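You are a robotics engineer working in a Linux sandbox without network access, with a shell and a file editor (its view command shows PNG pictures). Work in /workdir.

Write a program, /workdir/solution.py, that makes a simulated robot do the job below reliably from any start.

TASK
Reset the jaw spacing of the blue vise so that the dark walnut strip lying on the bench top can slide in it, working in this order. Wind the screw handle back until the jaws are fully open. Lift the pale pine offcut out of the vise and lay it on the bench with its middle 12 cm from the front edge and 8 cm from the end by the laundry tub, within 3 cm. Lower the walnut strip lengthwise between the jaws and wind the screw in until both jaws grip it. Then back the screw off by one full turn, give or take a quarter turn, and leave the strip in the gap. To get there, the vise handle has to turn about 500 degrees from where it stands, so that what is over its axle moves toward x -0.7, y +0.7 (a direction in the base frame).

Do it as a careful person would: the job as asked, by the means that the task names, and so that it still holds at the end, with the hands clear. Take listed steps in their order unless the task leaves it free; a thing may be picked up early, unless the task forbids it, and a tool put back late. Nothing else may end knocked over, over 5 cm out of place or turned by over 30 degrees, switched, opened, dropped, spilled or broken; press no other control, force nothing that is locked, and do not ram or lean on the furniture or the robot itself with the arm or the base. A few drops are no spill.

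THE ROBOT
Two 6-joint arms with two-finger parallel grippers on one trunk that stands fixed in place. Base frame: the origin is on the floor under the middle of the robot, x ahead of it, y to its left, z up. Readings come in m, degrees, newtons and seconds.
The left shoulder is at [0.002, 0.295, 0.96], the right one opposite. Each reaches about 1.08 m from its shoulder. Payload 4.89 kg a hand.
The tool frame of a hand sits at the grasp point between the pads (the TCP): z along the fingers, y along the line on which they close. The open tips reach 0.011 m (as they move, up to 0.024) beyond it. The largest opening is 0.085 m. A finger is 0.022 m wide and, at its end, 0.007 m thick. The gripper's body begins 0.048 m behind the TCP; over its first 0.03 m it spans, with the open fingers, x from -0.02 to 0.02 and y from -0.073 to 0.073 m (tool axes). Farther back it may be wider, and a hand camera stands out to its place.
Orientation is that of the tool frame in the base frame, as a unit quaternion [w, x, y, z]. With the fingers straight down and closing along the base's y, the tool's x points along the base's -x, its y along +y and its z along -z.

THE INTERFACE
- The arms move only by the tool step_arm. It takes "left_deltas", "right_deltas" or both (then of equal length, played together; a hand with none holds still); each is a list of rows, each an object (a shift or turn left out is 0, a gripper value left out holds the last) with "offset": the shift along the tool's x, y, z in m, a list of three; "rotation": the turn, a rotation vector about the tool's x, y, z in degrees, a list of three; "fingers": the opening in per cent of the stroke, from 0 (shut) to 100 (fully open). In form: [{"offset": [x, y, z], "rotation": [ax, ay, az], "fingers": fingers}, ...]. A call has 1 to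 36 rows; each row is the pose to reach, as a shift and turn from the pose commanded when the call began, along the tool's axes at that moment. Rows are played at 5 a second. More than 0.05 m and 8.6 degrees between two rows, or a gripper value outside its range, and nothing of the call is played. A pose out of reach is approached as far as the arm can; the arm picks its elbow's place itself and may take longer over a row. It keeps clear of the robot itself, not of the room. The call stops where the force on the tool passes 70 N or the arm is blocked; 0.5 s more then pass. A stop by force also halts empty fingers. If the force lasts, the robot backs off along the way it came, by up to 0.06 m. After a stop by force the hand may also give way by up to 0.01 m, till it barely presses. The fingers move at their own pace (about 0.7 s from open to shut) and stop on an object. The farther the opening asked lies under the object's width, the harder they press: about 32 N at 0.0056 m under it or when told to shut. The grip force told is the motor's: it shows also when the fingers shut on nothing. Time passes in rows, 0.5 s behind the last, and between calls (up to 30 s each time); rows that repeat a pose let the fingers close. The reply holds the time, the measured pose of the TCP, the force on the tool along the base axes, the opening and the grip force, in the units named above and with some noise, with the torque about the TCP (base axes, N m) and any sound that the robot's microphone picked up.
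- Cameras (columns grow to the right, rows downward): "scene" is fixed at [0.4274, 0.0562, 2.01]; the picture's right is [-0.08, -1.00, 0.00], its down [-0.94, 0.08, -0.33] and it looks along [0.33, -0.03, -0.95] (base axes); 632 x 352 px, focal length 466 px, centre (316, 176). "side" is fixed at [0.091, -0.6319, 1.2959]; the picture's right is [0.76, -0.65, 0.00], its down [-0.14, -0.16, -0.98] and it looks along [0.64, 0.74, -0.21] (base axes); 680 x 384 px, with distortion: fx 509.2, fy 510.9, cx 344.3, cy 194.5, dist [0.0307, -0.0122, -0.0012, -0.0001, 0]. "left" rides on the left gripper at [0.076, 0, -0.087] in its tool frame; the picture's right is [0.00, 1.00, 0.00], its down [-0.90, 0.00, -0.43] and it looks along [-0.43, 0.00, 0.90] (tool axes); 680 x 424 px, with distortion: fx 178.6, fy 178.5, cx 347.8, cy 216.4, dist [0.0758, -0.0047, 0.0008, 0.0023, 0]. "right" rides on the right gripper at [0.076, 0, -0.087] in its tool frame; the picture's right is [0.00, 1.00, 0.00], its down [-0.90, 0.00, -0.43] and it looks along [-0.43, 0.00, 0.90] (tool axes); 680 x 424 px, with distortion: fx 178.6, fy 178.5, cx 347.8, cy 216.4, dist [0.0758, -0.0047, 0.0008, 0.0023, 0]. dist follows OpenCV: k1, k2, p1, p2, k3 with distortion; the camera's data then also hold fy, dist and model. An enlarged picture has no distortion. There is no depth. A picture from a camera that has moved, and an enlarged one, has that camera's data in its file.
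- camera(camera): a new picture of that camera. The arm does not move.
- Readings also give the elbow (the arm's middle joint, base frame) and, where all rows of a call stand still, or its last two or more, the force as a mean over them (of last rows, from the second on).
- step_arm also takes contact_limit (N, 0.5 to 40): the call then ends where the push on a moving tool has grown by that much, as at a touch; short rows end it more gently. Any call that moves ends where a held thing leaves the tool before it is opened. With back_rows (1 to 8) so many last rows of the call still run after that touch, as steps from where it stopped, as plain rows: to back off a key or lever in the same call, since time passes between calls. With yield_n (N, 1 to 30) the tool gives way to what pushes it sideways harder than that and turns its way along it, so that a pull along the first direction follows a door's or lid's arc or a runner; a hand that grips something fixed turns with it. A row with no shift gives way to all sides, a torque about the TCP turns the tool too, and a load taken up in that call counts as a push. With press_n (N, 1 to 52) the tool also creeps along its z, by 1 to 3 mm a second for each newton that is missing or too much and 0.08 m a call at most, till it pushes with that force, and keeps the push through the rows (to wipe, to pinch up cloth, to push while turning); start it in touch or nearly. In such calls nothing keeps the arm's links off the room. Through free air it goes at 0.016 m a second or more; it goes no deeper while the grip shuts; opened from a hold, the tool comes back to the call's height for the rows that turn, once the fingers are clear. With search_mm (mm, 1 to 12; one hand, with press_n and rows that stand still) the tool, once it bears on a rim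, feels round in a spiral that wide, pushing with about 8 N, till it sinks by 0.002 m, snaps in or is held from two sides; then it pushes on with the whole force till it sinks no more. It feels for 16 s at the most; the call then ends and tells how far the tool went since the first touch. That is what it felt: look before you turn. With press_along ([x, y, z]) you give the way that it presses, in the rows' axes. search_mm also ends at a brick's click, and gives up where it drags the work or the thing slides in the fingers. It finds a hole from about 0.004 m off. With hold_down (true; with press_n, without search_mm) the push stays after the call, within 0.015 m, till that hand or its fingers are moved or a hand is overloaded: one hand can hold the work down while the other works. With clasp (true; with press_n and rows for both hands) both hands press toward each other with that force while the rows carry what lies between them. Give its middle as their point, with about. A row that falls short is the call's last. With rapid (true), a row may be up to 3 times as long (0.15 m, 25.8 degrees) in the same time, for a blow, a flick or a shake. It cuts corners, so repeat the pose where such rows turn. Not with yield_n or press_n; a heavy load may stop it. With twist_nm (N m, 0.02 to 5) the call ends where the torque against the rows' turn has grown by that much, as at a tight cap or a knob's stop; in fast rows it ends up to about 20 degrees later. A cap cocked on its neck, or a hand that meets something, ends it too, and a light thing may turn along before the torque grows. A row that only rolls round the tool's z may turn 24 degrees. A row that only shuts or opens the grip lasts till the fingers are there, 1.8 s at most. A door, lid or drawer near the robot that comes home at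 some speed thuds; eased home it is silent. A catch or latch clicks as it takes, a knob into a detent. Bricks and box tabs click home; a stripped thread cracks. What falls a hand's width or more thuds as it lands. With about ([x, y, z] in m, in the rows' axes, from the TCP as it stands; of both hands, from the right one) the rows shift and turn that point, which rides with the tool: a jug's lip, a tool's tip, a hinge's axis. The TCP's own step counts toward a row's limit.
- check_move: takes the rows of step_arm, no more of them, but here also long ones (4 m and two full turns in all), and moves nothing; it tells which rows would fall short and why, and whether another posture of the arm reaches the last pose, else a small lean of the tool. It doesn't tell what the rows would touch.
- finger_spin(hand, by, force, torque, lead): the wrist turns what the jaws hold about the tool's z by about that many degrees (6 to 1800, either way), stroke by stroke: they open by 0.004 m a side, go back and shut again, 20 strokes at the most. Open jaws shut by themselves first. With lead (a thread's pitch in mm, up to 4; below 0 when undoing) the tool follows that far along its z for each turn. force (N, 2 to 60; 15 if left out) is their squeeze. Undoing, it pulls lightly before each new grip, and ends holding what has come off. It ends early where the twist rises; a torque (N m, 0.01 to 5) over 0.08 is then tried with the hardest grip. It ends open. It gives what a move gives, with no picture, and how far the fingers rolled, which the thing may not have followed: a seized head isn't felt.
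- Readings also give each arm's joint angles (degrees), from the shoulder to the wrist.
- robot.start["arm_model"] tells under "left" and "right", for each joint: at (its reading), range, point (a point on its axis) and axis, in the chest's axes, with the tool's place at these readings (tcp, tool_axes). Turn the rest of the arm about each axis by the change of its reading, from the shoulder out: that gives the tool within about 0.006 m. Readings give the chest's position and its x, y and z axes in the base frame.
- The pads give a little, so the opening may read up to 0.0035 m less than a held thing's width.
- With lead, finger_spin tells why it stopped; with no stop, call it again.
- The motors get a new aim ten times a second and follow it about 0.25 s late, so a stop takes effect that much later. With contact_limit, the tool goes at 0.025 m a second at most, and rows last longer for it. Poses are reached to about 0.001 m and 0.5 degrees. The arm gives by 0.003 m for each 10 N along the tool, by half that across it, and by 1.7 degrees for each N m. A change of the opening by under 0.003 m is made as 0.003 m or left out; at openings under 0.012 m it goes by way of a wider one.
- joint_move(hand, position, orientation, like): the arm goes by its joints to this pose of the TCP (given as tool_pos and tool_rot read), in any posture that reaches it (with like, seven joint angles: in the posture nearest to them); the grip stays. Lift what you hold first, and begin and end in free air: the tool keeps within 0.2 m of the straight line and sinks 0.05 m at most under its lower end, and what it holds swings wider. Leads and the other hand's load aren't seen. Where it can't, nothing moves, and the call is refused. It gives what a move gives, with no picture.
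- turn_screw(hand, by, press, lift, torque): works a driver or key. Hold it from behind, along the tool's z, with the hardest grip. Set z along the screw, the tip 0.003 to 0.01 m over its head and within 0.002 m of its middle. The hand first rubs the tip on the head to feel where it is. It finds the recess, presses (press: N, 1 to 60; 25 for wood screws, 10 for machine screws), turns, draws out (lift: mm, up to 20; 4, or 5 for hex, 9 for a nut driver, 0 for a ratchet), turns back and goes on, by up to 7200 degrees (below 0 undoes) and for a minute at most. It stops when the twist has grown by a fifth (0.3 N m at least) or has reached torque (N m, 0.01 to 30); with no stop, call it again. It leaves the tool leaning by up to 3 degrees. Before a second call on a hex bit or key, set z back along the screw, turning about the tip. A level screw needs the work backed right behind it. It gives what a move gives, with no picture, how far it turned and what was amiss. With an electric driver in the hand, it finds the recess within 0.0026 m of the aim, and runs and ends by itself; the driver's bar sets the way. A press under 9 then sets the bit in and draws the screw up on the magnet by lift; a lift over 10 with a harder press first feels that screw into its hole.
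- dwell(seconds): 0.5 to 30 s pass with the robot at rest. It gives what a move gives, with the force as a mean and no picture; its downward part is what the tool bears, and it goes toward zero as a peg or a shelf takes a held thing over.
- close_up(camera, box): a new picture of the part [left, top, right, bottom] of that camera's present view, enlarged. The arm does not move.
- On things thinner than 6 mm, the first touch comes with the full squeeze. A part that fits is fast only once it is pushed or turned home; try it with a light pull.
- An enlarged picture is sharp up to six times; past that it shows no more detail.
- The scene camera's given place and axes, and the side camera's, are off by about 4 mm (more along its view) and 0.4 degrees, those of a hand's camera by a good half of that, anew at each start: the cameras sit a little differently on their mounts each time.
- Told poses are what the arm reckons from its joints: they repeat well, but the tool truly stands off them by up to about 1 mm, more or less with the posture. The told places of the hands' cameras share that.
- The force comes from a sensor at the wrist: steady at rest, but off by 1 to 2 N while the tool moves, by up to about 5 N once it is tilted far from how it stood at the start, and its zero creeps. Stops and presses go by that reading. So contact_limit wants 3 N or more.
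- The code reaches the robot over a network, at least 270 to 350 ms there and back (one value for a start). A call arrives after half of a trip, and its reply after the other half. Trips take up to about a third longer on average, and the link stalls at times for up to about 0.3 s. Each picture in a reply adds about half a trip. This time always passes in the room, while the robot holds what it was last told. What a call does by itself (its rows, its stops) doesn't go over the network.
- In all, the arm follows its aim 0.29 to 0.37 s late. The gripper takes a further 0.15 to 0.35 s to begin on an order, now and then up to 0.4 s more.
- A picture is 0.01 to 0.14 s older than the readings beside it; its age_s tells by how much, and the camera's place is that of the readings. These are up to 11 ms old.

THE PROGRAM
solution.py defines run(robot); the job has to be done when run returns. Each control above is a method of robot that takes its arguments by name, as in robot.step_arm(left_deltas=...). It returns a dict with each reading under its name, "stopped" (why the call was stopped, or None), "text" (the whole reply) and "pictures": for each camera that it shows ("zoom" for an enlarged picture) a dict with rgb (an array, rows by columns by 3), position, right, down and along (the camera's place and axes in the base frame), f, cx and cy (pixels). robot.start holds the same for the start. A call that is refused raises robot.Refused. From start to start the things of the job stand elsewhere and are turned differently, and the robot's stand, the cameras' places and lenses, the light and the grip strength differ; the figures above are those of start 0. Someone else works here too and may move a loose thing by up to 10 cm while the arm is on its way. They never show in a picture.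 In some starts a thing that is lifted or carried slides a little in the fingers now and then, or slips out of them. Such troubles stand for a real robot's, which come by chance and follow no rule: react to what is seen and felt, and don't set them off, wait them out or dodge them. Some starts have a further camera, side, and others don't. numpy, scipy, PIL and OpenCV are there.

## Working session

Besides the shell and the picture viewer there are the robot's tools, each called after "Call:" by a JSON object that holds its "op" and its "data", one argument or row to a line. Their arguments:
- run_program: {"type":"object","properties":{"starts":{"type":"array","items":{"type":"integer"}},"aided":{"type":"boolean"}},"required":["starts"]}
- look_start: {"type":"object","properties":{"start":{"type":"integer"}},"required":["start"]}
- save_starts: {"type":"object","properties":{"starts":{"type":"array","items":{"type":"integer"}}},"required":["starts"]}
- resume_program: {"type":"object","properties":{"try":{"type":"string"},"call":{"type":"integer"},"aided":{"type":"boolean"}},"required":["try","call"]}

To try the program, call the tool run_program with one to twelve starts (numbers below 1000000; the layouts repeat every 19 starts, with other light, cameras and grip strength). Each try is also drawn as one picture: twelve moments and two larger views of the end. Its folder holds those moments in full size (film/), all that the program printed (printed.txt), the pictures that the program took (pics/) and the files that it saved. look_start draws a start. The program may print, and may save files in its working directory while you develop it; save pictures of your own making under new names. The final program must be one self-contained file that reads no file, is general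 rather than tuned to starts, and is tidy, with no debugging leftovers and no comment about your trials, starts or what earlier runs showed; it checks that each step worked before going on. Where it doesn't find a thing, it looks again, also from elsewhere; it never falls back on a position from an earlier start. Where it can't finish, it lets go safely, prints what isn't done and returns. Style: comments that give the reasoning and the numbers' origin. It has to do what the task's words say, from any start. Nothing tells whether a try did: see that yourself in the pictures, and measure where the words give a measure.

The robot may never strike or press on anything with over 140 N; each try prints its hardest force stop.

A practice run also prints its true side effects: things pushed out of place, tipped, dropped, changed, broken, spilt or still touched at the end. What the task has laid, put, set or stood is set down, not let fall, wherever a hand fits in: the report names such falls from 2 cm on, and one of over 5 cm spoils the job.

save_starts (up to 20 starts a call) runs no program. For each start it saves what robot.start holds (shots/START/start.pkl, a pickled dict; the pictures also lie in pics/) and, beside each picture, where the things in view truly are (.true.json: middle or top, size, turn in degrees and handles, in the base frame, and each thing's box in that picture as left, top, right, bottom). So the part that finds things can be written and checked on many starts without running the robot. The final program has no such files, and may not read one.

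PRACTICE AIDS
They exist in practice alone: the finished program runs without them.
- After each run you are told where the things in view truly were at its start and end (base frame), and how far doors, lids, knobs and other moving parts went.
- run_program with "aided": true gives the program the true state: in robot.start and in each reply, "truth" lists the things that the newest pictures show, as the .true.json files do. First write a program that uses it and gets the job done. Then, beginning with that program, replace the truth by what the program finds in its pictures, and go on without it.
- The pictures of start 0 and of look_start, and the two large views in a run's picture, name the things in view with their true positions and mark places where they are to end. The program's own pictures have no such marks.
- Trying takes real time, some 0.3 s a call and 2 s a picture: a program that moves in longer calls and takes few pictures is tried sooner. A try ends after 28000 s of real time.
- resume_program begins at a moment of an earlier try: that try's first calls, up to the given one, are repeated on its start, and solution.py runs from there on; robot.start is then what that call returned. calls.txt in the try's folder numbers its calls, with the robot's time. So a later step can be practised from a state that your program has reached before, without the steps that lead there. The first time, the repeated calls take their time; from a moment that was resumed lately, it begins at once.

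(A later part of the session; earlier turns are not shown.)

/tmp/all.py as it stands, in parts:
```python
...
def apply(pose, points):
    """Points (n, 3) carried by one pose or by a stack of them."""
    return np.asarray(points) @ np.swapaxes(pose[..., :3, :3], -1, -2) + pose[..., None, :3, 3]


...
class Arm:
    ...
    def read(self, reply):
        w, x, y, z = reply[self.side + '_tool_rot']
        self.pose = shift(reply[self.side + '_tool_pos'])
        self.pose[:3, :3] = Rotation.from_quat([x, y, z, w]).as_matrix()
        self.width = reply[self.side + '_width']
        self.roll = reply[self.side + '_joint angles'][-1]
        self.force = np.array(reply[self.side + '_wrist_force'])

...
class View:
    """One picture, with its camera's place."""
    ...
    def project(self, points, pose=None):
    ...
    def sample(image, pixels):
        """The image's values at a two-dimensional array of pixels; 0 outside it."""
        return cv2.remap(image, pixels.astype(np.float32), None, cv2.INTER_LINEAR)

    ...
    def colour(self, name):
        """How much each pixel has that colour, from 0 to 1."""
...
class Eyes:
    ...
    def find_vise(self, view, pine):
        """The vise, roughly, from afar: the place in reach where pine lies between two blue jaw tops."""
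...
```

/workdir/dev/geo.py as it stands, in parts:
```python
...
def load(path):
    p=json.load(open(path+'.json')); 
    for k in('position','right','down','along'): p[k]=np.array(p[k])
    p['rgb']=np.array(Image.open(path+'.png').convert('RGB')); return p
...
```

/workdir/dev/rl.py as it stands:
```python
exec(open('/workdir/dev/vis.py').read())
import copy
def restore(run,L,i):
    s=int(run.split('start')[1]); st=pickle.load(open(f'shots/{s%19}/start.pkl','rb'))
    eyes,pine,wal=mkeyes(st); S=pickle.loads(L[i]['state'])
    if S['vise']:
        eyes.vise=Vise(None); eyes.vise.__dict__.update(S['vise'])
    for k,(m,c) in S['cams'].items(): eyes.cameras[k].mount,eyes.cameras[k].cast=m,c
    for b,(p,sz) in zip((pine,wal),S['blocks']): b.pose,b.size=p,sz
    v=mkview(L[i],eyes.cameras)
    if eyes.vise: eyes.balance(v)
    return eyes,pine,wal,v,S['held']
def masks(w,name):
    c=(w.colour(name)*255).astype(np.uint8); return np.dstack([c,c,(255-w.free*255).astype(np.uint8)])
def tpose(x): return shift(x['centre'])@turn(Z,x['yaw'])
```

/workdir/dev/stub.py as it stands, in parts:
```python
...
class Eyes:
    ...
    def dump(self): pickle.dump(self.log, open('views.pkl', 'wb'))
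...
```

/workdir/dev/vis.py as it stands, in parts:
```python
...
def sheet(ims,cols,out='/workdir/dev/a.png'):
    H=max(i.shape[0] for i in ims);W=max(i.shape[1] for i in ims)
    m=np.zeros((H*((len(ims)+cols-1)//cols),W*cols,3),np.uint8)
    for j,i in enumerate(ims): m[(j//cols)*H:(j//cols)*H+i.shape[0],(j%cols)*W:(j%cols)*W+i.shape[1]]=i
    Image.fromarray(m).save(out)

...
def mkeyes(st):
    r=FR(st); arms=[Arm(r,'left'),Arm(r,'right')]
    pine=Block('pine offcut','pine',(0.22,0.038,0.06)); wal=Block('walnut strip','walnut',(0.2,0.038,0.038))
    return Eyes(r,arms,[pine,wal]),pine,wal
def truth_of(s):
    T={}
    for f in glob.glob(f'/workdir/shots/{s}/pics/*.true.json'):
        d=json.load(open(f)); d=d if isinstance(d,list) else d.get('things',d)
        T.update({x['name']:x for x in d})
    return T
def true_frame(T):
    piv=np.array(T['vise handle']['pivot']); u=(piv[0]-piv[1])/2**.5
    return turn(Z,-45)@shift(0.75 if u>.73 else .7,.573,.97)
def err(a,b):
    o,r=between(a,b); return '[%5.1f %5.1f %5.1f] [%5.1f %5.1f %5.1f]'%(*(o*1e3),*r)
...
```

View /workdir/runs/026_start101/film.png

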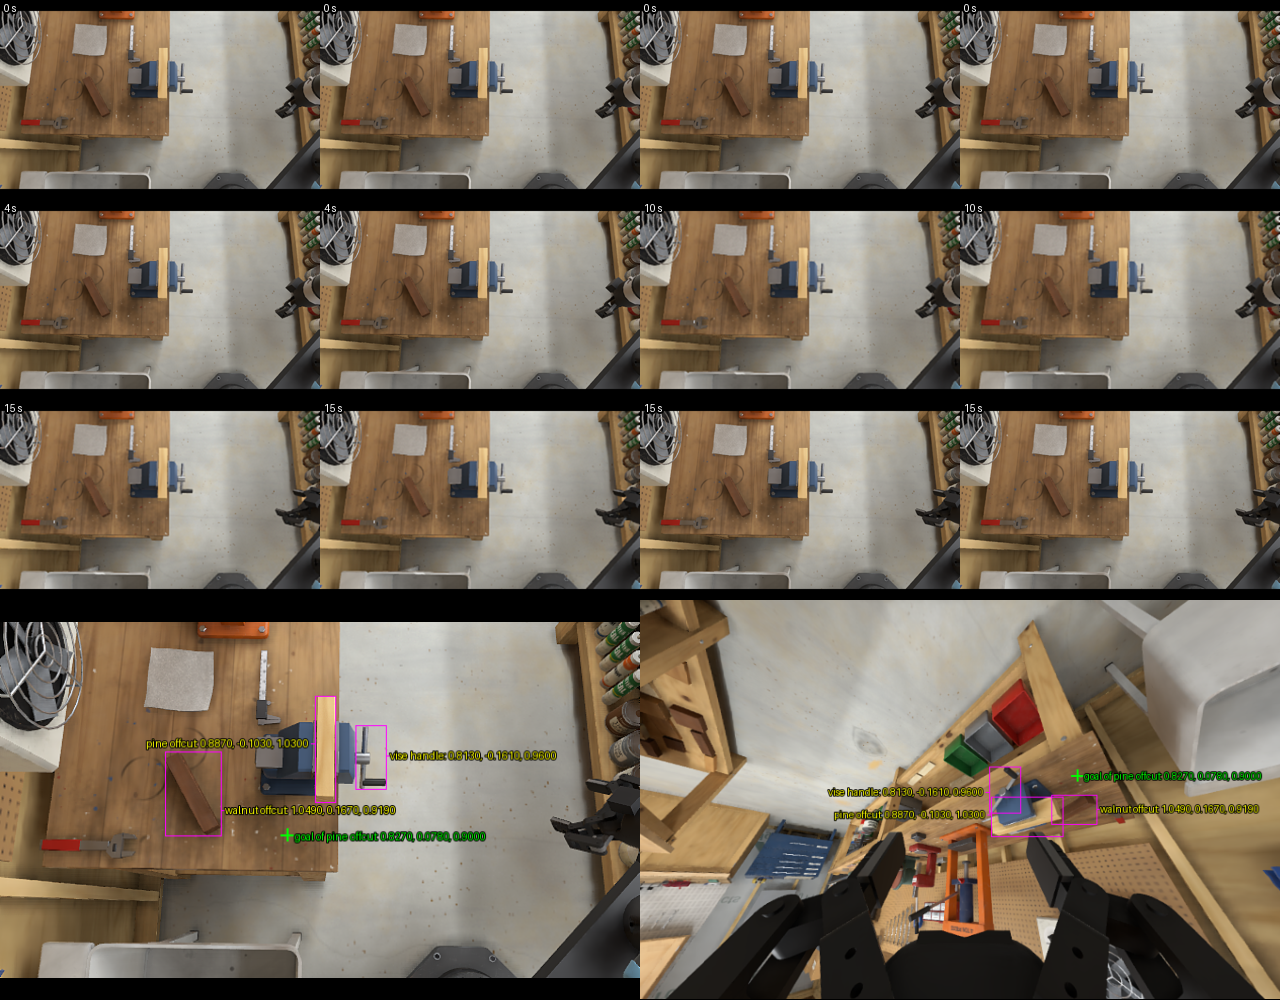

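```bash
cd /workdir; cat runs/026_start101/pics/001_scene.json; cat dev/data.py; grep -l find_vise dev/*.py
```

```text
{"position": [0.6558, 0.1335, 2.0396], "right": [-0.6965, -0.7176, 0.0], "down": [-0.7016, 0.681, -0.2098], "along": [0.1506, -0.1462, -0.9777], "f": 483.6, "cx": 316.0, "cy": 176.0, "age_s": 0.048}import pickle,glob,json,numpy as np,os
from PIL import Image
def load_run(d):
    """the logged views of a run, each with its picture"""
    log=pickle.load(open(d+'/views.pkl','rb')); files={}
    for f in sorted(glob.glob(d+'/pics/*.png')):
        a=np.array(Image.open(f).convert('RGB')); files[int(a.astype(np.int64).sum())]=(f,a)
    for v in log:
        v['file'],v['pic']['rgb']=files[v['sum']]; v['T']={x['name']:x for x in v['truth']}
    return log
dev/mkclutter.py
dev/prep.py
dev/stub.py
dev/t21.py
dev/t22.py
dev/t6.py
dev/t7.py
dev/t8.py
dev/t9.py
dev/trace.py
```

Call:
{"op": "save_starts", "data": {
  "starts": [101,57,58,59,60,61,62,63,64,65,66,67,68,69,70,71,72,73,74,75]
}}

```text
shots/101: start.pkl, pics/000_scene.true.json, pics/000_right.true.json, pics/000_left.true.json, pics/000_side.true.json
shots/57: start.pkl, pics/000_scene.true.json, pics/000_right.true.json, pics/000_left.true.json, pics/000_side.true.json
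shots/58: start.pkl, pics/000_scene.true.json, pics/000_right.true.json, pics/000_left.true.json, pics/000_side.true.json
shots/59: start.pkl, pics/000_scene.true.json, pics/000_right.true.json, pics/000_left.true.json, pics/000_side.true.json
shots/60: start.pkl, pics/000_scene.true.json, pics/000_right.true.json, pics/000_left.true.json, pics/000_side.true.json
shots/61: start.pkl, pics/000_scene.true.json, pics/000_right.true.json, pics/000_left.true.json, pics/000_side.true.json
shots/62: start.pkl, pics/000_scene.true.json, pics/000_right.true.json, pics/000_left.true.json, pics/000_side.true.json
shots/63: start.pkl, pics/000_scene.true.json, pics/000_right.true.json, pics/000_left.true.json, pics/000_side.true.json
shots/64: start.pkl, pics/000_scene.true.json, pics/000_right.true.json, pics/000_left.true.json, pics/000_side.true.json
shots/65: start.pkl, pics/000_scene.true.json, pics/000_right.true.json, pics/000_left.true.json, pics/000_side.true.json
shots/66: start.pkl, pics/000_scene.true.json, pics/000_right.true.json, pics/000_left.true.json, pics/000_side.true.json
shots/67: start.pkl, pics/000_scene.true.json, pics/000_right.true.json, pics/000_left.true.json, pics/000_side.true.json
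shots/68: start.pkl, pics/000_scene.true.json, pics/000_right.true.json, pics/000_left.true.json, pics/000_side.true.json
shots/69: start.pkl, pics/000_scene.true.json, pics/000_right.true.json, pics/000_left.true.json, pics/000_side.true.json
shots/70: start.pkl, pics/000_scene.true.json, pics/000_right.true.json, pics/000_left.true.json, pics/000_side.true.json
shots/71: start.pkl, pics/000_scene.true.json, pics/000_right.true.json, pics/000_left.true.json, pics/000_side.true.json
shots/72: start.pkl, pics/000_scene.true.json, pics/000_right.true.json, pics/000_left.true.json, pics/000_side.true.json
shots/73: start.pkl, pics/000_scene.true.json, pics/000_right.true.json, pics/000_left.true.json, pics/000_side.true.json
shots/74: start.pkl, pics/000_scene.true.json, pics/000_right.true.json, pics/000_left.true.json, pics/000_side.true.json
shots/75: start.pkl, pics/000_scene.true.json, pics/000_right.true.json, pics/000_left.true.json, pics/000_side.true.json
```

```bash
cd /workdir; cat dev/t22.py; echo ------; cat dev/t9.py; cat > dev/u1.py <<'EOF'
exec(open('/workdir/dev/rl.py').read())
ims=[]
for s in map(int,sys.argv[1:]):
    st=pickle.load(open(f'shots/{s}/start.pkl','rb')); eyes,pine,wal=mkeyes(st); T=truth_of(s)
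    v=View(st['pictures']['scene'],eyes.cameras['scene'])
    ok=eyes.find_vise(v,pine); print(s,ok,eyes.log, ok and err(true_frame(T),eyes.vise.frame))
    ims+= [v.rgb.astype(np.uint8)]
    v.camera.cast=0
    ims+=[np.dstack([(v.colour(c)*255).astype(np.uint8) for c in ('pine','walnut','blue')])]
sheet(ims,2)
EOF
python dev/u1.py 101 6
```

```text
exec(open('/workdir/dev/vis.py').read())
ims=[]
for s in map(int,sys.argv[1:]):
    st=pickle.load(open(f'shots/{s}/start.pkl','rb')); T=truth_of(s)
    eyes,pine,wal=mkeyes(st); v=View(st['pictures']['scene'],eyes.cameras['scene'])
    eyes.find_vise(v,pine); vise=eyes.vise; seemed=vise.frame[:3,3]
    vise.frame=true_frame(T); v.trim(seemed,vise.frame[:3,3])
    pts=vise.bench_points(np.arange(-0.25,0.22,0.0015),np.arange(0.5,0.1,-0.0015))
    px=v.project(pts)
    t=v.sample(np.dstack([v.red,v.yellow]),px); m=np.median(t.reshape(-1,2),0)
    ratio=t@m/(m@m); perp=t@np.array([m[1],-m[0]])/np.linalg.norm(m)
    im=v.sample(v.rgb,px).astype(np.uint8).copy(); cv2.putText(im,str(s)+' %.2f %.2f'%tuple(m),(5,15),0,0.5,(255,255,0))
    lv=np.zeros_like(im); lv[ratio<0.8]=(0,0,255); lv[ratio<0.7]=(0,255,255); lv[ratio<0.6]=(0,255,0); lv[ratio<0.5]=(255,255,0); lv[ratio<0.4]=(255,0,0); lv[np.abs(perp)>0.13]=(255,255,255)
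    ims+=[im,lv]
sheet(ims,6)
------
exec(open('/workdir/dev/vis.py').read())
for run in sys.argv[1:]:
    L=load_run(run); s=int(run.split('start')[1]); st=pickle.load(open(f'shots/{s%19}/start.pkl','rb')); T=L[0]['T']; F=true_frame(T)
    eyes,pine,wal=mkeyes(st)
    V=[mkview(v,eyes.cameras) for v in L if v['tag']=='survey']
    eyes.find_vise(V[0],pine); vise=eyes.vise
    for v in V: eyes.balance(v)
    def curves():
        ch=np.arange(0,360,3)
        poses = vise.frame @ shift(0, -vise.gap, 0) @ moves([(0, 0, 0, 0, -by, 0) for by in ch])
        out=[]
        for v in V[1:]:
            sc=v.cover(v.votes('black'), poses, vise.KNOB); out.append((int(ch[np.argmax(sc)]),round(float(sc.max()))))
        print('   ',err(F,vise.frame),'%.1f'%(vise.gap*1e3),out)
    curves()
    vise.angle=220
    eyes.measure_vise([V[0],V[5]],pine,(.025,.015,.01,.006),False); curves()
    vise.angle=220
    eyes.measure_vise(V,pine,(.01,.006,.004),True); curves()
    eyes.find_knob(V[1:]); print(vise.angle)
    eyes.measure_vise(V,pine,(.006,.004,.003,.003),True); curves(); print(vise.angle)
101 False [[np.float64(0.0), np.float64(0.0), np.float64(0.0), np.float64(0.0), np.float64(0.0)]] False
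6 True [[np.float64(0.69), np.float64(0.71), np.float64(0.72), np.float64(0.73), np.float64(0.73)]] [  3.2  -6.1  -1.0] [  0.0  -0.0  -0.2]
```

View /workdir/dev/a.png

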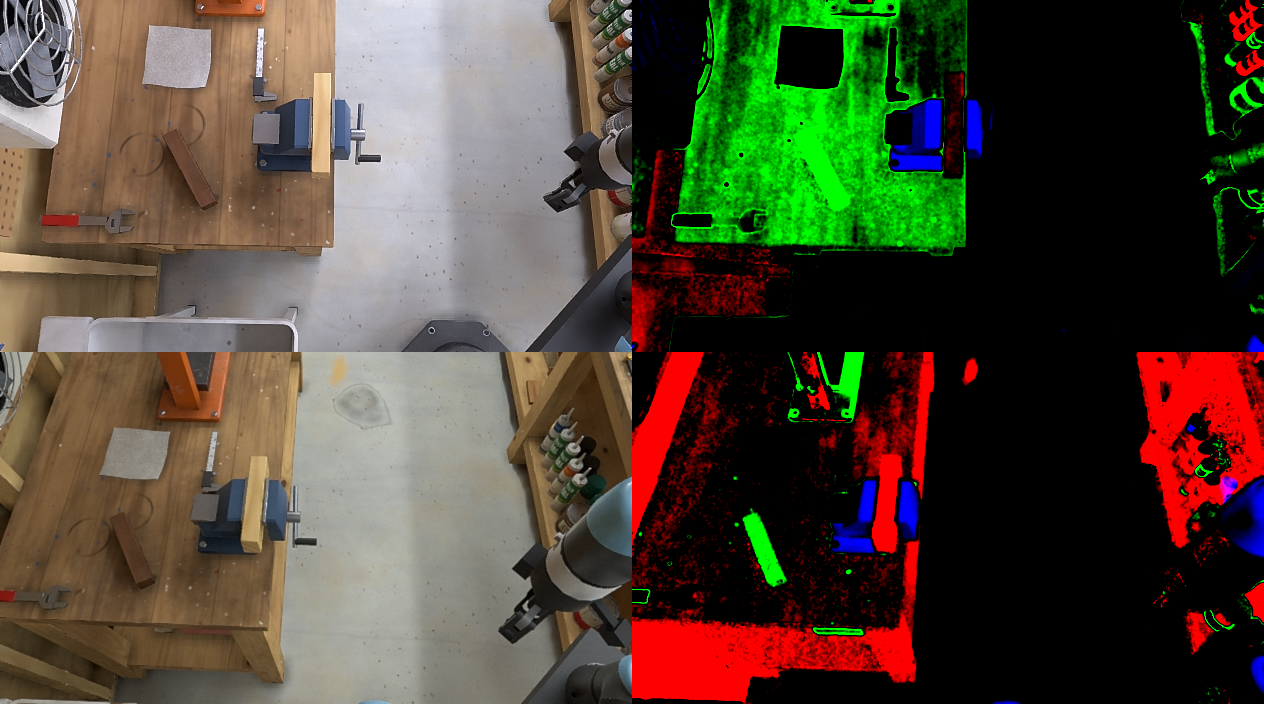

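Call:
{"op": "save_starts", "data": {
  "starts": [200,201,202,203,204,205,206,207,208,209,210,211,212,213,214,215,216,217,218,219]
}}

```text
shots/200: start.pkl, pics/000_scene.true.json, pics/000_right.true.json, pics/000_left.true.json, pics/000_side.true.json
shots/201: start.pkl, pics/000_scene.true.json, pics/000_right.true.json, pics/000_left.true.json, pics/000_side.true.json
shots/202: start.pkl, pics/000_scene.true.json, pics/000_right.true.json, pics/000_left.true.json, pics/000_side.true.json
shots/203: start.pkl, pics/000_scene.true.json, pics/000_right.true.json, pics/000_left.true.json, pics/000_side.true.json
shots/204: start.pkl, pics/000_scene.true.json, pics/000_right.true.json, pics/000_left.true.json, pics/000_side.true.json
shots/205: start.pkl, pics/000_scene.true.json, pics/000_right.true.json, pics/000_left.true.json, pics/000_side.true.json
shots/206: start.pkl, pics/000_scene.true.json, pics/000_right.true.json, pics/000_left.true.json, pics/000_side.true.json
shots/207: start.pkl, pics/000_scene.true.json, pics/000_right.true.json, pics/000_left.true.json, pics/000_side.true.json
shots/208: start.pkl, pics/000_scene.true.json, pics/000_right.true.json, pics/000_left.true.json, pics/000_side.true.json
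shots/209: start.pkl, pics/000_scene.true.json, pics/000_right.true.json, pics/000_left.true.json, pics/000_side.true.json
shots/210: start.pkl, pics/000_scene.true.json, pics/000_right.true.json, pics/000_left.true.json, pics/000_side.true.json
shots/211: start.pkl, pics/000_scene.true.json, pics/000_right.true.json, pics/000_left.true.json, pics/000_side.true.json
shots/212: start.pkl, pics/000_scene.true.json, pics/000_right.true.json, pics/000_left.true.json, pics/000_side.true.json
shots/213: start.pkl, pics/000_scene.true.json, pics/000_right.true.json, pics/000_left.true.json, pics/000_side.true.json
shots/214: start.pkl, pics/000_scene.true.json, pics/000_right.true.json, pics/000_left.true.json, pics/000_side.true.json
shots/215: start.pkl, pics/000_scene.true.json, pics/000_right.true.json, pics/000_left.true.json, pics/000_side.true.json
shots/216: start.pkl, pics/000_scene.true.json, pics/000_right.true.json, pics/000_left.true.json, pics/000_side.true.json
shots/217: start.pkl, pics/000_scene.true.json, pics/000_right.true.json, pics/000_left.true.json, pics/000_side.true.json
shots/218: start.pkl, pics/000_scene.true.json, pics/000_right.true.json, pics/000_left.true.json, pics/000_side.true.json
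shots/219: start.pkl, pics/000_scene.true.json, pics/000_right.true.json, pics/000_left.true.json, pics/000_side.true.json
```

Call:
{"op": "save_starts", "data": {
  "starts": [220,221,222,223,224,225,226,227,228,229,230,231,232,233,234,235,236,237,238,239]
}}

```text
shots/220: start.pkl, pics/000_scene.true.json, pics/000_right.true.json, pics/000_left.true.json, pics/000_side.true.json
shots/221: start.pkl, pics/000_scene.true.json, pics/000_right.true.json, pics/000_left.true.json, pics/000_side.true.json
shots/222: start.pkl, pics/000_scene.true.json, pics/000_right.true.json, pics/000_left.true.json, pics/000_side.true.json
shots/223: start.pkl, pics/000_scene.true.json, pics/000_right.true.json, pics/000_left.true.json, pics/000_side.true.json
shots/224: start.pkl, pics/000_scene.true.json, pics/000_right.true.json, pics/000_left.true.json, pics/000_side.true.json
shots/225: start.pkl, pics/000_scene.true.json, pics/000_right.true.json, pics/000_left.true.json, pics/000_side.true.json
shots/226: start.pkl, pics/000_scene.true.json, pics/000_right.true.json, pics/000_left.true.json, pics/000_side.true.json
shots/227: start.pkl, pics/000_scene.true.json, pics/000_right.true.json, pics/000_left.true.json, pics/000_side.true.json
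shots/228: start.pkl, pics/000_scene.true.json, pics/000_right.true.json, pics/000_left.true.json, pics/000_side.true.json
shots/229: start.pkl, pics/000_scene.true.json, pics/000_right.true.json, pics/000_left.true.json, pics/000_side.true.json
shots/230: start.pkl, pics/000_scene.true.json, pics/000_right.true.json, pics/000_left.true.json, pics/000_side.true.json
shots/231: start.pkl, pics/000_scene.true.json, pics/000_right.true.json, pics/000_left.true.json, pics/000_side.true.json
shots/232: start.pkl, pics/000_scene.true.json, pics/000_right.true.json, pics/000_left.true.json, pics/000_side.true.json
shots/233: start.pkl, pics/000_scene.true.json, pics/000_right.true.json, pics/000_left.true.json, pics/000_side.true.json
shots/234: start.pkl, pics/000_scene.true.json, pics/000_right.true.json, pics/000_left.true.json, pics/000_side.true.json
shots/235: start.pkl, pics/000_scene.true.json, pics/000_right.true.json, pics/000_left.true.json, pics/000_side.true.json
shots/236: start.pkl, pics/000_scene.true.json, pics/000_right.true.json, pics/000_left.true.json, pics/000_side.true.json
shots/237: start.pkl, pics/000_scene.true.json, pics/000_right.true.json, pics/000_left.true.json, pics/000_side.true.json
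shots/238: start.pkl, pics/000_scene.true.json, pics/000_right.true.json, pics/000_left.true.json, pics/000_side.true.json
shots/239: start.pkl, pics/000_scene.true.json, pics/000_right.true.json, pics/000_left.true.json, pics/000_side.true.json
```

Call:
{"op": "save_starts", "data": {
  "starts": [240,241,242,243,244,245,246,247,248,249,250,251,252,253,254,255,256,257,258,259]
}}

```text
shots/240: start.pkl, pics/000_scene.true.json, pics/000_right.true.json, pics/000_left.true.json, pics/000_side.true.json
shots/241: start.pkl, pics/000_scene.true.json, pics/000_right.true.json, pics/000_left.true.json, pics/000_side.true.json
shots/242: start.pkl, pics/000_scene.true.json, pics/000_right.true.json, pics/000_left.true.json, pics/000_side.true.json
shots/243: start.pkl, pics/000_scene.true.json, pics/000_right.true.json, pics/000_left.true.json, pics/000_side.true.json
shots/244: start.pkl, pics/000_scene.true.json, pics/000_right.true.json, pics/000_left.true.json, pics/000_side.true.json
shots/245: start.pkl, pics/000_scene.true.json, pics/000_right.true.json, pics/000_left.true.json, pics/000_side.true.json
shots/246: start.pkl, pics/000_scene.true.json, pics/000_right.true.json, pics/000_left.true.json, pics/000_side.true.json
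shots/247: start.pkl, pics/000_scene.true.json, pics/000_right.true.json, pics/000_left.true.json, pics/000_side.true.json
shots/248: start.pkl, pics/000_scene.true.json, pics/000_right.true.json, pics/000_left.true.json, pics/000_side.true.json
shots/249: start.pkl, pics/000_scene.true.json, pics/000_right.true.json, pics/000_left.true.json, pics/000_side.true.json
shots/250: start.pkl, pics/000_scene.true.json, pics/000_right.true.json, pics/000_left.true.json, pics/000_side.true.json
shots/251: start.pkl, pics/000_scene.true.json, pics/000_right.true.json, pics/000_left.true.json, pics/000_side.true.json
shots/252: start.pkl, pics/000_scene.true.json, pics/000_right.true.json, pics/000_left.true.json, pics/000_side.true.json
shots/253: start.pkl, pics/000_scene.true.json, pics/000_right.true.json, pics/000_left.true.json, pics/000_side.true.json
shots/254: start.pkl, pics/000_scene.true.json, pics/000_right.true.json, pics/000_left.true.json, pics/000_side.true.json
shots/255: start.pkl, pics/000_scene.true.json, pics/000_right.true.json, pics/000_left.true.json, pics/000_side.true.json
shots/256: start.pkl, pics/000_scene.true.json, pics/000_right.true.json, pics/000_left.true.json, pics/000_side.true.json
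shots/257: start.pkl, pics/000_scene.true.json, pics/000_right.true.json, pics/000_left.true.json, pics/000_side.true.json
shots/258: start.pkl, pics/000_scene.true.json, pics/000_right.true.json, pics/000_left.true.json, pics/000_side.true.json
shots/259: start.pkl, pics/000_scene.true.json, pics/000_right.true.json, pics/000_left.true.json, pics/000_side.true.json
```

Call:
{"op": "save_starts", "data": {
  "starts": [260,261,262,263,264,265,266,267,268,269,270,271,272,273,274,275,276,277,278,279]
}}

```text
shots/260: start.pkl, pics/000_scene.true.json, pics/000_right.true.json, pics/000_left.true.json, pics/000_side.true.json
shots/261: start.pkl, pics/000_scene.true.json, pics/000_right.true.json, pics/000_left.true.json, pics/000_side.true.json
shots/262: start.pkl, pics/000_scene.true.json, pics/000_right.true.json, pics/000_left.true.json, pics/000_side.true.json
shots/263: start.pkl, pics/000_scene.true.json, pics/000_right.true.json, pics/000_left.true.json, pics/000_side.true.json
shots/264: start.pkl, pics/000_scene.true.json, pics/000_right.true.json, pics/000_left.true.json, pics/000_side.true.json
shots/265: start.pkl, pics/000_scene.true.json, pics/000_right.true.json, pics/000_left.true.json, pics/000_side.true.json
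shots/266: start.pkl, pics/000_scene.true.json, pics/000_right.true.json, pics/000_left.true.json, pics/000_side.true.json
shots/267: start.pkl, pics/000_scene.true.json, pics/000_right.true.json, pics/000_left.true.json, pics/000_side.true.json
shots/268: start.pkl, pics/000_scene.true.json, pics/000_right.true.json, pics/000_left.true.json, pics/000_side.true.json
shots/269: start.pkl, pics/000_scene.true.json, pics/000_right.true.json, pics/000_left.true.json, pics/000_side.true.json
shots/270: start.pkl, pics/000_scene.true.json, pics/000_right.true.json, pics/000_left.true.json, pics/000_side.true.json
shots/271: start.pkl, pics/000_scene.true.json, pics/000_right.true.json, pics/000_left.true.json, pics/000_side.true.json
shots/272: start.pkl, pics/000_scene.true.json, pics/000_right.true.json, pics/000_left.true.json, pics/000_side.true.json
shots/273: start.pkl, pics/000_scene.true.json, pics/000_right.true.json, pics/000_left.true.json, pics/000_side.true.json
shots/274: start.pkl, pics/000_scene.true.json, pics/000_right.true.json, pics/000_left.true.json, pics/000_side.true.json
shots/275: start.pkl, pics/000_scene.true.json, pics/000_right.true.json, pics/000_left.true.json, pics/000_side.true.json
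shots/276: start.pkl, pics/000_scene.true.json, pics/000_right.true.json, pics/000_left.true.json, pics/000_side.true.json
shots/277: start.pkl, pics/000_scene.true.json, pics/000_right.true.json, pics/000_left.true.json, pics/000_side.true.json
shots/278: start.pkl, pics/000_scene.true.json, pics/000_right.true.json, pics/000_left.true.json, pics/000_side.true.json
shots/279: start.pkl, pics/000_scene.true.json, pics/000_right.true.json, pics/000_left.true.json, pics/000_side.true.json
```

Call:
{"op": "save_starts", "data": {
  "starts": [280,281,282,283,284,285,286,287,288,289,290,291,292,293,294,295,296,297,298,299]
}}

```text
shots/280: start.pkl, pics/000_scene.true.json, pics/000_right.true.json, pics/000_left.true.json, pics/000_side.true.json
shots/281: start.pkl, pics/000_scene.true.json, pics/000_right.true.json, pics/000_left.true.json, pics/000_side.true.json
shots/282: start.pkl, pics/000_scene.true.json, pics/000_right.true.json, pics/000_left.true.json, pics/000_side.true.json
shots/283: start.pkl, pics/000_scene.true.json, pics/000_right.true.json, pics/000_left.true.json, pics/000_side.true.json
shots/284: start.pkl, pics/000_scene.true.json, pics/000_right.true.json, pics/000_left.true.json, pics/000_side.true.json
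shots/285: start.pkl, pics/000_scene.true.json, pics/000_right.true.json, pics/000_left.true.json, pics/000_side.true.json
shots/286: start.pkl, pics/000_scene.true.json, pics/000_right.true.json, pics/000_left.true.json, pics/000_side.true.json
shots/287: start.pkl, pics/000_scene.true.json, pics/000_right.true.json, pics/000_left.true.json, pics/000_side.true.json
shots/288: start.pkl, pics/000_scene.true.json, pics/000_right.true.json, pics/000_left.true.json, pics/000_side.true.json
shots/289: start.pkl, pics/000_scene.true.json, pics/000_right.true.json, pics/000_left.true.json, pics/000_side.true.json
shots/290: start.pkl, pics/000_scene.true.json, pics/000_right.true.json, pics/000_left.true.json, pics/000_side.true.json
shots/291: start.pkl, pics/000_scene.true.json, pics/000_right.true.json, pics/000_left.true.json, pics/000_side.true.json
shots/292: start.pkl, pics/000_scene.true.json, pics/000_right.true.json, pics/000_left.true.json, pics/000_side.true.json
shots/293: start.pkl, pics/000_scene.true.json, pics/000_right.true.json, pics/000_left.true.json, pics/000_side.true.json
shots/294: start.pkl, pics/000_scene.true.json, pics/000_right.true.json, pics/000_left.true.json, pics/000_side.true.json
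shots/295: start.pkl, pics/000_scene.true.json, pics/000_right.true.json, pics/000_left.true.json, pics/000_side.true.json
shots/296: start.pkl, pics/000_scene.true.json, pics/000_right.true.json, pics/000_left.true.json, pics/000_side.true.json
shots/297: start.pkl, pics/000_scene.true.json, pics/000_right.true.json, pics/000_left.true.json, pics/000_side.true.json
shots/298: start.pkl, pics/000_scene.true.json, pics/000_right.true.json, pics/000_left.true.json, pics/000_side.true.json
shots/299: start.pkl, pics/000_scene.true.json, pics/000_right.true.json, pics/000_left.true.json, pics/000_side.true.json
```

```bash
cd /workdir; ls shots | wc -l; cat shots/101/pics/000_scene.true.json | head -c 1500
```

```text
177
{"time_s": 0.0, "things": [{"name": "vise handle", "centre": [0.813, -0.161, 0.96], "handles": [[0.769, -0.156, 0.931]], "moves": "turns", "axis": [0.71, 0.71, 0.0], "pivot": [0.826, -0.164, 0.97], "now": 499.8, "shut_open": [0.0, 2820.0], "box": [351, 102, 381, 165]}, {"name": "pine offcut", "centre": [0.887, -0.103, 1.03], "size": [0.22, 0.038, 0.06], "yaw": 135.0, "tilt": 0, "foot_top_z": [1.0, 1.06], "box": [311, 73, 331, 178]}, {"name": "machine bench front", "top": [1.86, -0.969, 0.9], "size": [3.0, 0.2], "yaw": 135.0}, {"name": "walnut offcut", "centre": [1.049, 0.167, 0.919], "size": [0.2, 0.038, 0.038], "yaw": 166.0, "tilt": 0, "foot_top_z": [0.9, 0.938], "box": [163, 128, 218, 211]}]}
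```

```bash
cd /workdir; cat > dev/u2.py <<'EOF'
exec(open('/workdir/dev/rl.py').read())
rows={}
for s in sorted(int(d) for d in os.listdir('shots')):
    st=pickle.load(open(f'shots/{s}/start.pkl','rb')); T=truth_of(s); F=true_frame(T)
    eyes,pine,wal=mkeyes(st); v=View(st['pictures']['scene'],eyes.cameras['scene'])
    img=np.dstack([v.red,v.yellow,v.light])
    def med(P):
        px=v.project(P.reshape(-1,3)); ok=(px[:,0]>0)&(px[:,0]<631)&(px[:,1]>0)&(px[:,1]<351)
        return np.median(v.sample(img,px[ok][None])[0],0) if ok.sum()>5 else np.full(3,np.nan)
    g=lambda xs,ys,z: np.stack(np.meshgrid(xs,ys,z),-1).reshape(-1,3)
    r={}
    r['bench']=med(apply(F,g(np.arange(-.24,.25,.01),np.arange(0,.36,.01),-.07)))
    r['pine']=med(apply(tpose(T['pine offcut']),g(np.arange(-.09,.09,.005),np.arange(-.01,.011,.005),.03)))
    r['walnut']=med(apply(tpose(T['walnut offcut']),g(np.arange(-.09,.09,.005),np.arange(-.01,.011,.005),.019)))
    r['blue']=med(apply(F,g(np.arange(-.04,.04,.005),np.arange(.015,.03,.005),.08)))
    r['floor']=med(apply(F,g(np.arange(-.3,.6,.02),np.arange(-.7,-.25,.02),-.97)))
    # histogram mode of near-grey pixels
    for n in ('scene','left','right'):
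        w=View(st['pictures'][n],eyes.cameras[n],eyes.arms.get(n))
        m=(w.free>0)&(w.light>np.log(70))&(np.abs(w.red)<.25)&(np.abs(w.yellow)<.25)&(w.rgb.max(2)<250)
        H,a,b=np.histogram2d(w.red[m],w.yellow[m],100,[[-.25,.25]]*2); H=cv2.GaussianBlur(H,(0,0),3); i,j=np.unravel_index(H.argmax(),H.shape)
        r['mode_'+n]=np.array([a[i]+.0025,b[j]+.0025,m.mean()])
    rows[s]=r
pickle.dump(rows,open('dev/colours.pkl','wb'))
S=list(rows)
for k in rows[0]:
    a=np.array([rows[s][k] for s in S]); h=a[:,0]-.72*a[:,1]
    print('%-10s'%k,'red %.3f..%.3f (%.3f±%.3f)'%(np.nanmin(a[:,0]),np.nanmax(a[:,0]),np.nanmean(a[:,0]),np.nanstd(a[:,0])),'yel %.3f..%.3f (%.3f±%.3f)'%(np.nanmin(a[:,1]),np.nanmax(a[:,1]),np.nanmean(a[:,1]),np.nanstd(a[:,1])),'hue %.3f..%.3f (%.3f±%.3f)'%(np.nanmin(h),np.nanmax(h),np.nanmean(h),np.nanstd(h)),'L %.2f..%.2f'%(np.nanmin(a[:,2]),np.nanmax(a[:,2])))
print('less the grey mode')
for k in ('bench','pine','walnut','blue','floor'):
    a=np.array([rows[s][k]-rows[s]['mode_scene'] for s in S]); h=a[:,0]-.72*a[:,1]
    print('%-10s'%k,'red %.3f..%.3f (%.3f±%.3f)'%(np.nanmin(a[:,0]),np.nanmax(a[:,0]),np.nanmean(a[:,0]),np.nanstd(a[:,0])),'yel %.3f..%.3f (%.3f±%.3f)'%(np.nanmin(a[:,1]),np.nanmax(a[:,1]),np.nanmean(a[:,1]),np.nanstd(a[:,1])),'hue %.3f..%.3f (%.3f±%.3f)'%(np.nanmin(h),np.nanmax(h),np.nanmean(h),np.nanstd(h)))
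print('less the bench')
for k in ('pine','walnut','blue','floor'):
    a=np.array([rows[s][k]-rows[s]['bench'] for s in S]); h=a[:,0]-.72*a[:,1]
    print('%-10s'%k,'red %.3f..%.3f (%.3f±%.3f)'%(np.nanmin(a[:,0]),np.nanmax(a[:,0]),np.nanmean(a[:,0]),np.nanstd(a[:,0])),'yel %.3f..%.3f (%.3f±%.3f)'%(np.nanmin(a[:,1]),np.nanmax(a[:,1]),np.nanmean(a[:,1]),np.nanstd(a[:,1])),'hue %.3f..%.3f (%.3f±%.3f)'%(np.nanmin(h),np.nanmax(h),np.nanmean(h),np.nanstd(h)))
print(rows[101])
EOF
time python dev/u2.py
```

```text
bench      red 0.114..0.356 (0.250±0.027) yel 0.253..0.411 (0.343±0.023) hue -0.092..0.073 (0.003±0.019) L 4.30..4.84
pine       red 0.048..0.284 (0.177±0.026) yel 0.281..0.432 (0.369±0.023) hue -0.179..-0.025 (-0.089±0.019) L 4.92..5.43
walnut     red 0.224..0.484 (0.366±0.029) yel 0.237..0.415 (0.338±0.027) hue 0.021..0.196 (0.123±0.021) L 3.88..4.46
blue       red -0.384..-0.115 (-0.227±0.032) yel -0.327..-0.183 (-0.244±0.023) hue -0.158..0.017 (-0.051±0.022) L 4.18..4.75
floor      red -0.133..0.109 (0.002±0.026) yel -0.040..0.103 (0.043±0.021) hue -0.121..0.035 (-0.029±0.019) L 4.99..5.48
mode_scene red -0.133..0.107 (0.003±0.027) yel -0.033..0.098 (0.041±0.021) hue -0.116..0.037 (-0.027±0.019) L 0.43..0.70
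mode_left  red -0.223..0.088 (-0.001±0.028) yel -0.072..0.083 (0.035±0.019) hue -0.170..0.028 (-0.027±0.019) L 0.42..0.59
mode_right red -0.068..0.103 (0.004±0.024) yel -0.012..0.093 (0.036±0.019) hue -0.086..0.036 (-0.023±0.017) L 0.36..0.51
less the grey mode
bench      red 0.231..0.260 (0.247±0.005) yel 0.277..0.323 (0.302±0.010) hue 0.020..0.039 (0.030±0.004)
pine       red 0.146..0.185 (0.174±0.006) yel 0.299..0.356 (0.329±0.012) hue -0.096..-0.050 (-0.062±0.006)
walnut     red 0.329..0.387 (0.363±0.009) yel 0.251..0.335 (0.297±0.015) hue 0.101..0.165 (0.149±0.009)
blue       red -0.253..-0.143 (-0.229±0.016) yel -0.305..-0.225 (-0.285±0.010) hue -0.042..0.019 (-0.024±0.010)
floor      red -0.007..0.005 (-0.000±0.003) yel -0.008..0.011 (0.002±0.005) hue -0.006..0.003 (-0.002±0.002)
less the bench
pine       red -0.101..-0.054 (-0.073±0.005) yel 0.007..0.039 (0.026±0.006) hue -0.123..-0.081 (-0.092±0.004)
walnut     red 0.084..0.131 (0.115±0.006) yel -0.026..0.033 (-0.005±0.008) hue 0.076..0.134 (0.119±0.008)
blue       red -0.503..-0.395 (-0.477±0.018) yel -0.617..-0.528 (-0.587±0.015) hue -0.070..-0.015 (-0.054±0.008)
floor      red -0.256..-0.230 (-0.248±0.004) yel -0.320..-0.280 (-0.300±0.007) hue -0.039..-0.023 (-0.032±0.003)
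{'bench': array([0.2553, 0.2529, 4.6501], dtype=float32), 'pine': array([0.1772, 0.2812, 5.2892], dtype=float32), 'walnut': array([0.3671, 0.2373, 4.3381], dtype=float32), 'blue': array([-0.2184, -0.3267,  4.6165], dtype=float32), 'floor': array([ 0.0053, -0.0396,  5.2927], dtype=float32), 'mode_scene': array([ 0.0125, -0.0325,  0.6047]), 'mode_left': array([-0.0175,  0.0275,  0.4978]), 'mode_right': array([0.0175, 0.0525, 0.4752])}
real	0m13.471s
user	0m12.586s
sys	0m0.702s
```

```bash
cd /workdir; cp -r src dev/src_026; cat > dev/u3.py <<'EOF'
exec(open('/workdir/dev/rl.py').read())
R=pickle.load(open('dev/colours.pkl','rb'))
L=sorted([(np.hypot(r['mode_'+n][0],r['mode_'+n][1]-.04),s,n) for s,r in R.items() for n in('scene','left','right')])[::-1][:9]
print(L)
ims=[]
for _,s,n in L:
    st=pickle.load(open(f'shots/{s}/start.pkl','rb')); im=cv2.resize(st['pictures'][n]['rgb'],(440,260)); cv2.putText(im,f'{s} {n}',(5,20),0,.7,(255,255,0),2); ims.append(im)
sheet(ims,3)
EOF
python dev/u3.py
```

```text
[(np.float64(0.24932408628128971), 60, 'left'), (np.float64(0.1465008532398361), 222, 'scene'), (np.float64(0.12191185340236609), 257, 'scene'), (np.float64(0.11516292806281025), 232, 'right'), (np.float64(0.09956153875869941), 71, 'scene'), (np.float64(0.09727538229171863), 71, 'left'), (np.float64(0.09334077351297237), 214, 'right'), (np.float64(0.08551315688243537), 285, 'right'), (np.float64(0.08551315688243534), 241, 'scene')]
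```

View /workdir/dev/a.png

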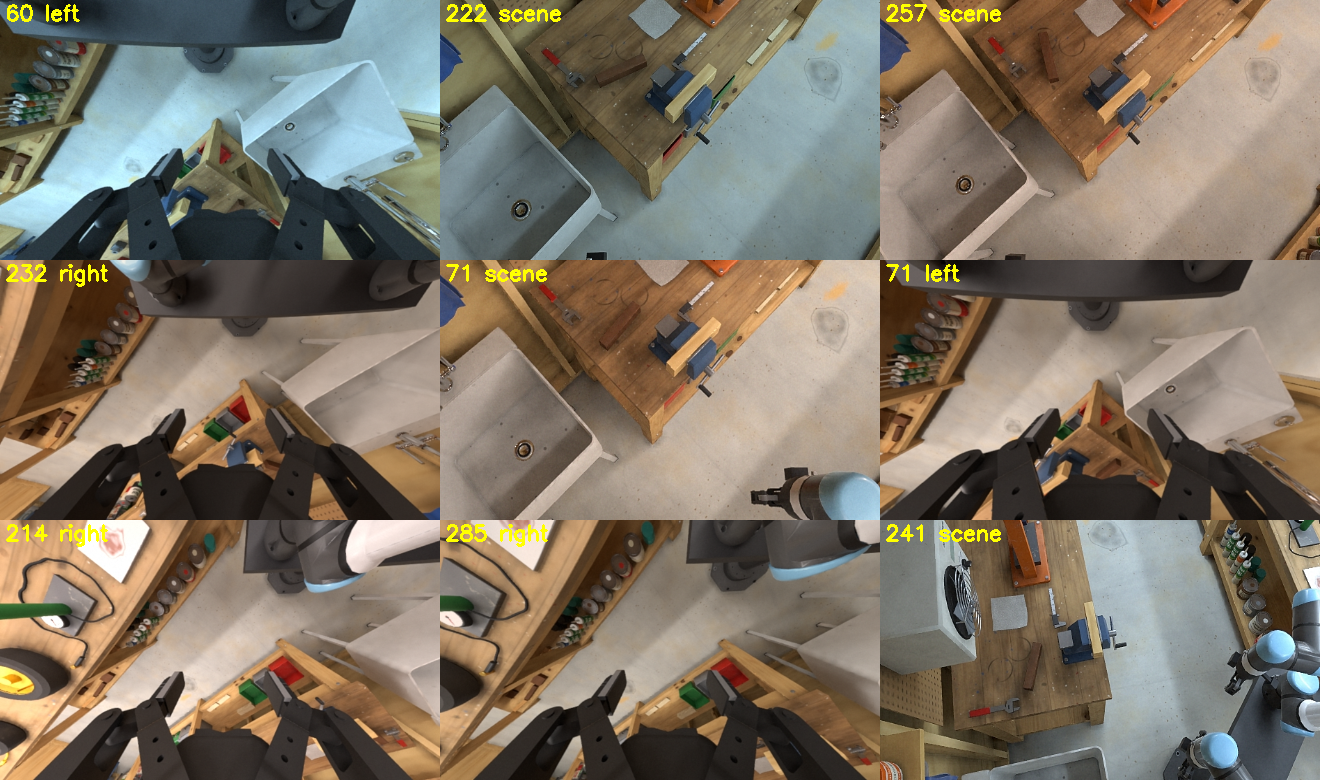

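```bash
cd /workdir; cat > dev/u4.py <<'EOF'
exec(open('/workdir/dev/rl.py').read())
out=[]
for s in sorted(int(d) for d in os.listdir('shots')):
    st=pickle.load(open(f'shots/{s}/start.pkl','rb'))
    for n in ('scene','left','right'):
        rgb=st['pictures'][n]['rgb'].astype(np.float32)
        sm=cv2.GaussianBlur(rgb,(0,0),1.5).reshape(-1,3)
        m=(sm[:,1]>np.median(sm[:,1]))&(sm.max(1)<250)
        lg=np.log(sm[m]+1); t=-np.diff(lg,axis=1)
        H,a,b=np.histogram2d(t[:,0],t[:,1],201,[[-.5025,.5025]]*2); H=cv2.GaussianBlur(H,(0,0),4); i,j=np.unravel_index(H.argmax(),H.shape)
        pk=np.array([a[i],b[j]])+.0025
        A,B=np.meshgrid(a[:-1],b[:-1],indexing='ij'); far=np.hypot(A-pk[0],B-pk[1])>.15
        g=rgb[...,1]; near=(np.abs(t-pk).max(1)<.03)
        lap=g-cv2.GaussianBlur(g,(0,0),2); fl=lap.ravel()[m][near]
        noise=1.48*np.median(np.abs(fl))
        gx=np.hypot(*np.gradient(cv2.GaussianBlur(g,(0,0),.5))); gs=np.hypot(*np.gradient(cv2.GaussianBlur(g,(0,0),3)))
        out.append((s,n,*pk,H[far].max()/H.max(),np.median(sm[m][near,1]),noise,np.percentile(gx,99.5)/np.percentile(gs,99.5),(rgb.max(2)>=254).mean()))
pickle.dump(out,open('dev/camstats.pkl','wb'))
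for k,name in zip(range(2,9),'red yellow second floor noise sharp clipped'.split()):
    o=sorted(out,key=lambda r:r[k]); print(name,'median %.3f'%o[len(o)//2][k],'| low',[(r[0],r[1][0],round(float(r[k]),2)) for r in o[:5]],'| high',[(r[0],r[1][0],round(float(r[k]),2)) for r in o[-5:]])
EOF
time python dev/u4.py
```

```text
red median 0.005 | low [(60, 'l', -0.23), (222, 's', -0.14), (30, 'r', -0.07), (220, 'l', -0.07), (241, 's', -0.07)] | high [(71, 's', 0.09), (71, 'l', 0.09), (214, 'r', 0.09), (232, 'r', 0.1), (257, 's', 0.11)]
yellow median 0.040 | low [(60, 'l', -0.08), (101, 's', -0.04), (222, 's', -0.02), (241, 's', -0.02), (17, 'l', -0.01)] | high [(71, 's', 0.09), (285, 'r', 0.09), (232, 'r', 0.1), (257, 's', 0.1), (34, 's', 0.1)]
second median 0.094 | low [(255, 'l', 0.02), (38, 'l', 0.02), (272, 'l', 0.02), (24, 'l', 0.02), (235, 'l', 0.02)] | high [(250, 'r', 0.6), (41, 'r', 0.61), (213, 'r', 0.61), (278, 'r', 0.64), (254, 'r', 0.65)]
floor median 169.850 | low [(52, 'l', 113.66), (203, 'r', 128.24), (228, 's', 134.35), (41, 'r', 135.22), (32, 'r', 136.68)] | high [(231, 's', 213.22), (275, 's', 216.93), (36, 'l', 218.48), (289, 'l', 223.98), (280, 's', 227.19)]
noise median 1.559 | low [(66, 'l', 0.97), (39, 'r', 1.0), (287, 'l', 1.02), (229, 'l', 1.03), (203, 'r', 1.03)] | high [(74, 'r', 2.86), (65, 'r', 2.87), (248, 'r', 2.89), (69, 'r', 2.96), (73, 's', 3.01)]
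sharp median 3.037 | low [(231, 'r', 2.11), (70, 'l', 2.17), (200, 'r', 2.18), (279, 'l', 2.2), (46, 'l', 2.21)] | high [(49, 's', 4.73), (259, 's', 4.75), (245, 's', 4.77), (228, 's', 4.78), (234, 's', 4.88)]
clipped median 0.000 | low [(1, 'l', 0.0), (1, 'r', 0.0), (2, 'l', 0.0), (4, 'r', 0.0), (5, 's', 0.0)] | high [(8, 'r', 0.08), (207, 'r', 0.09), (36, 'l', 0.11), (289, 'l', 0.13), (26, 'r', 0.19)]
real	0m29.534s
user	0m29.138s
sys	0m0.431s
```

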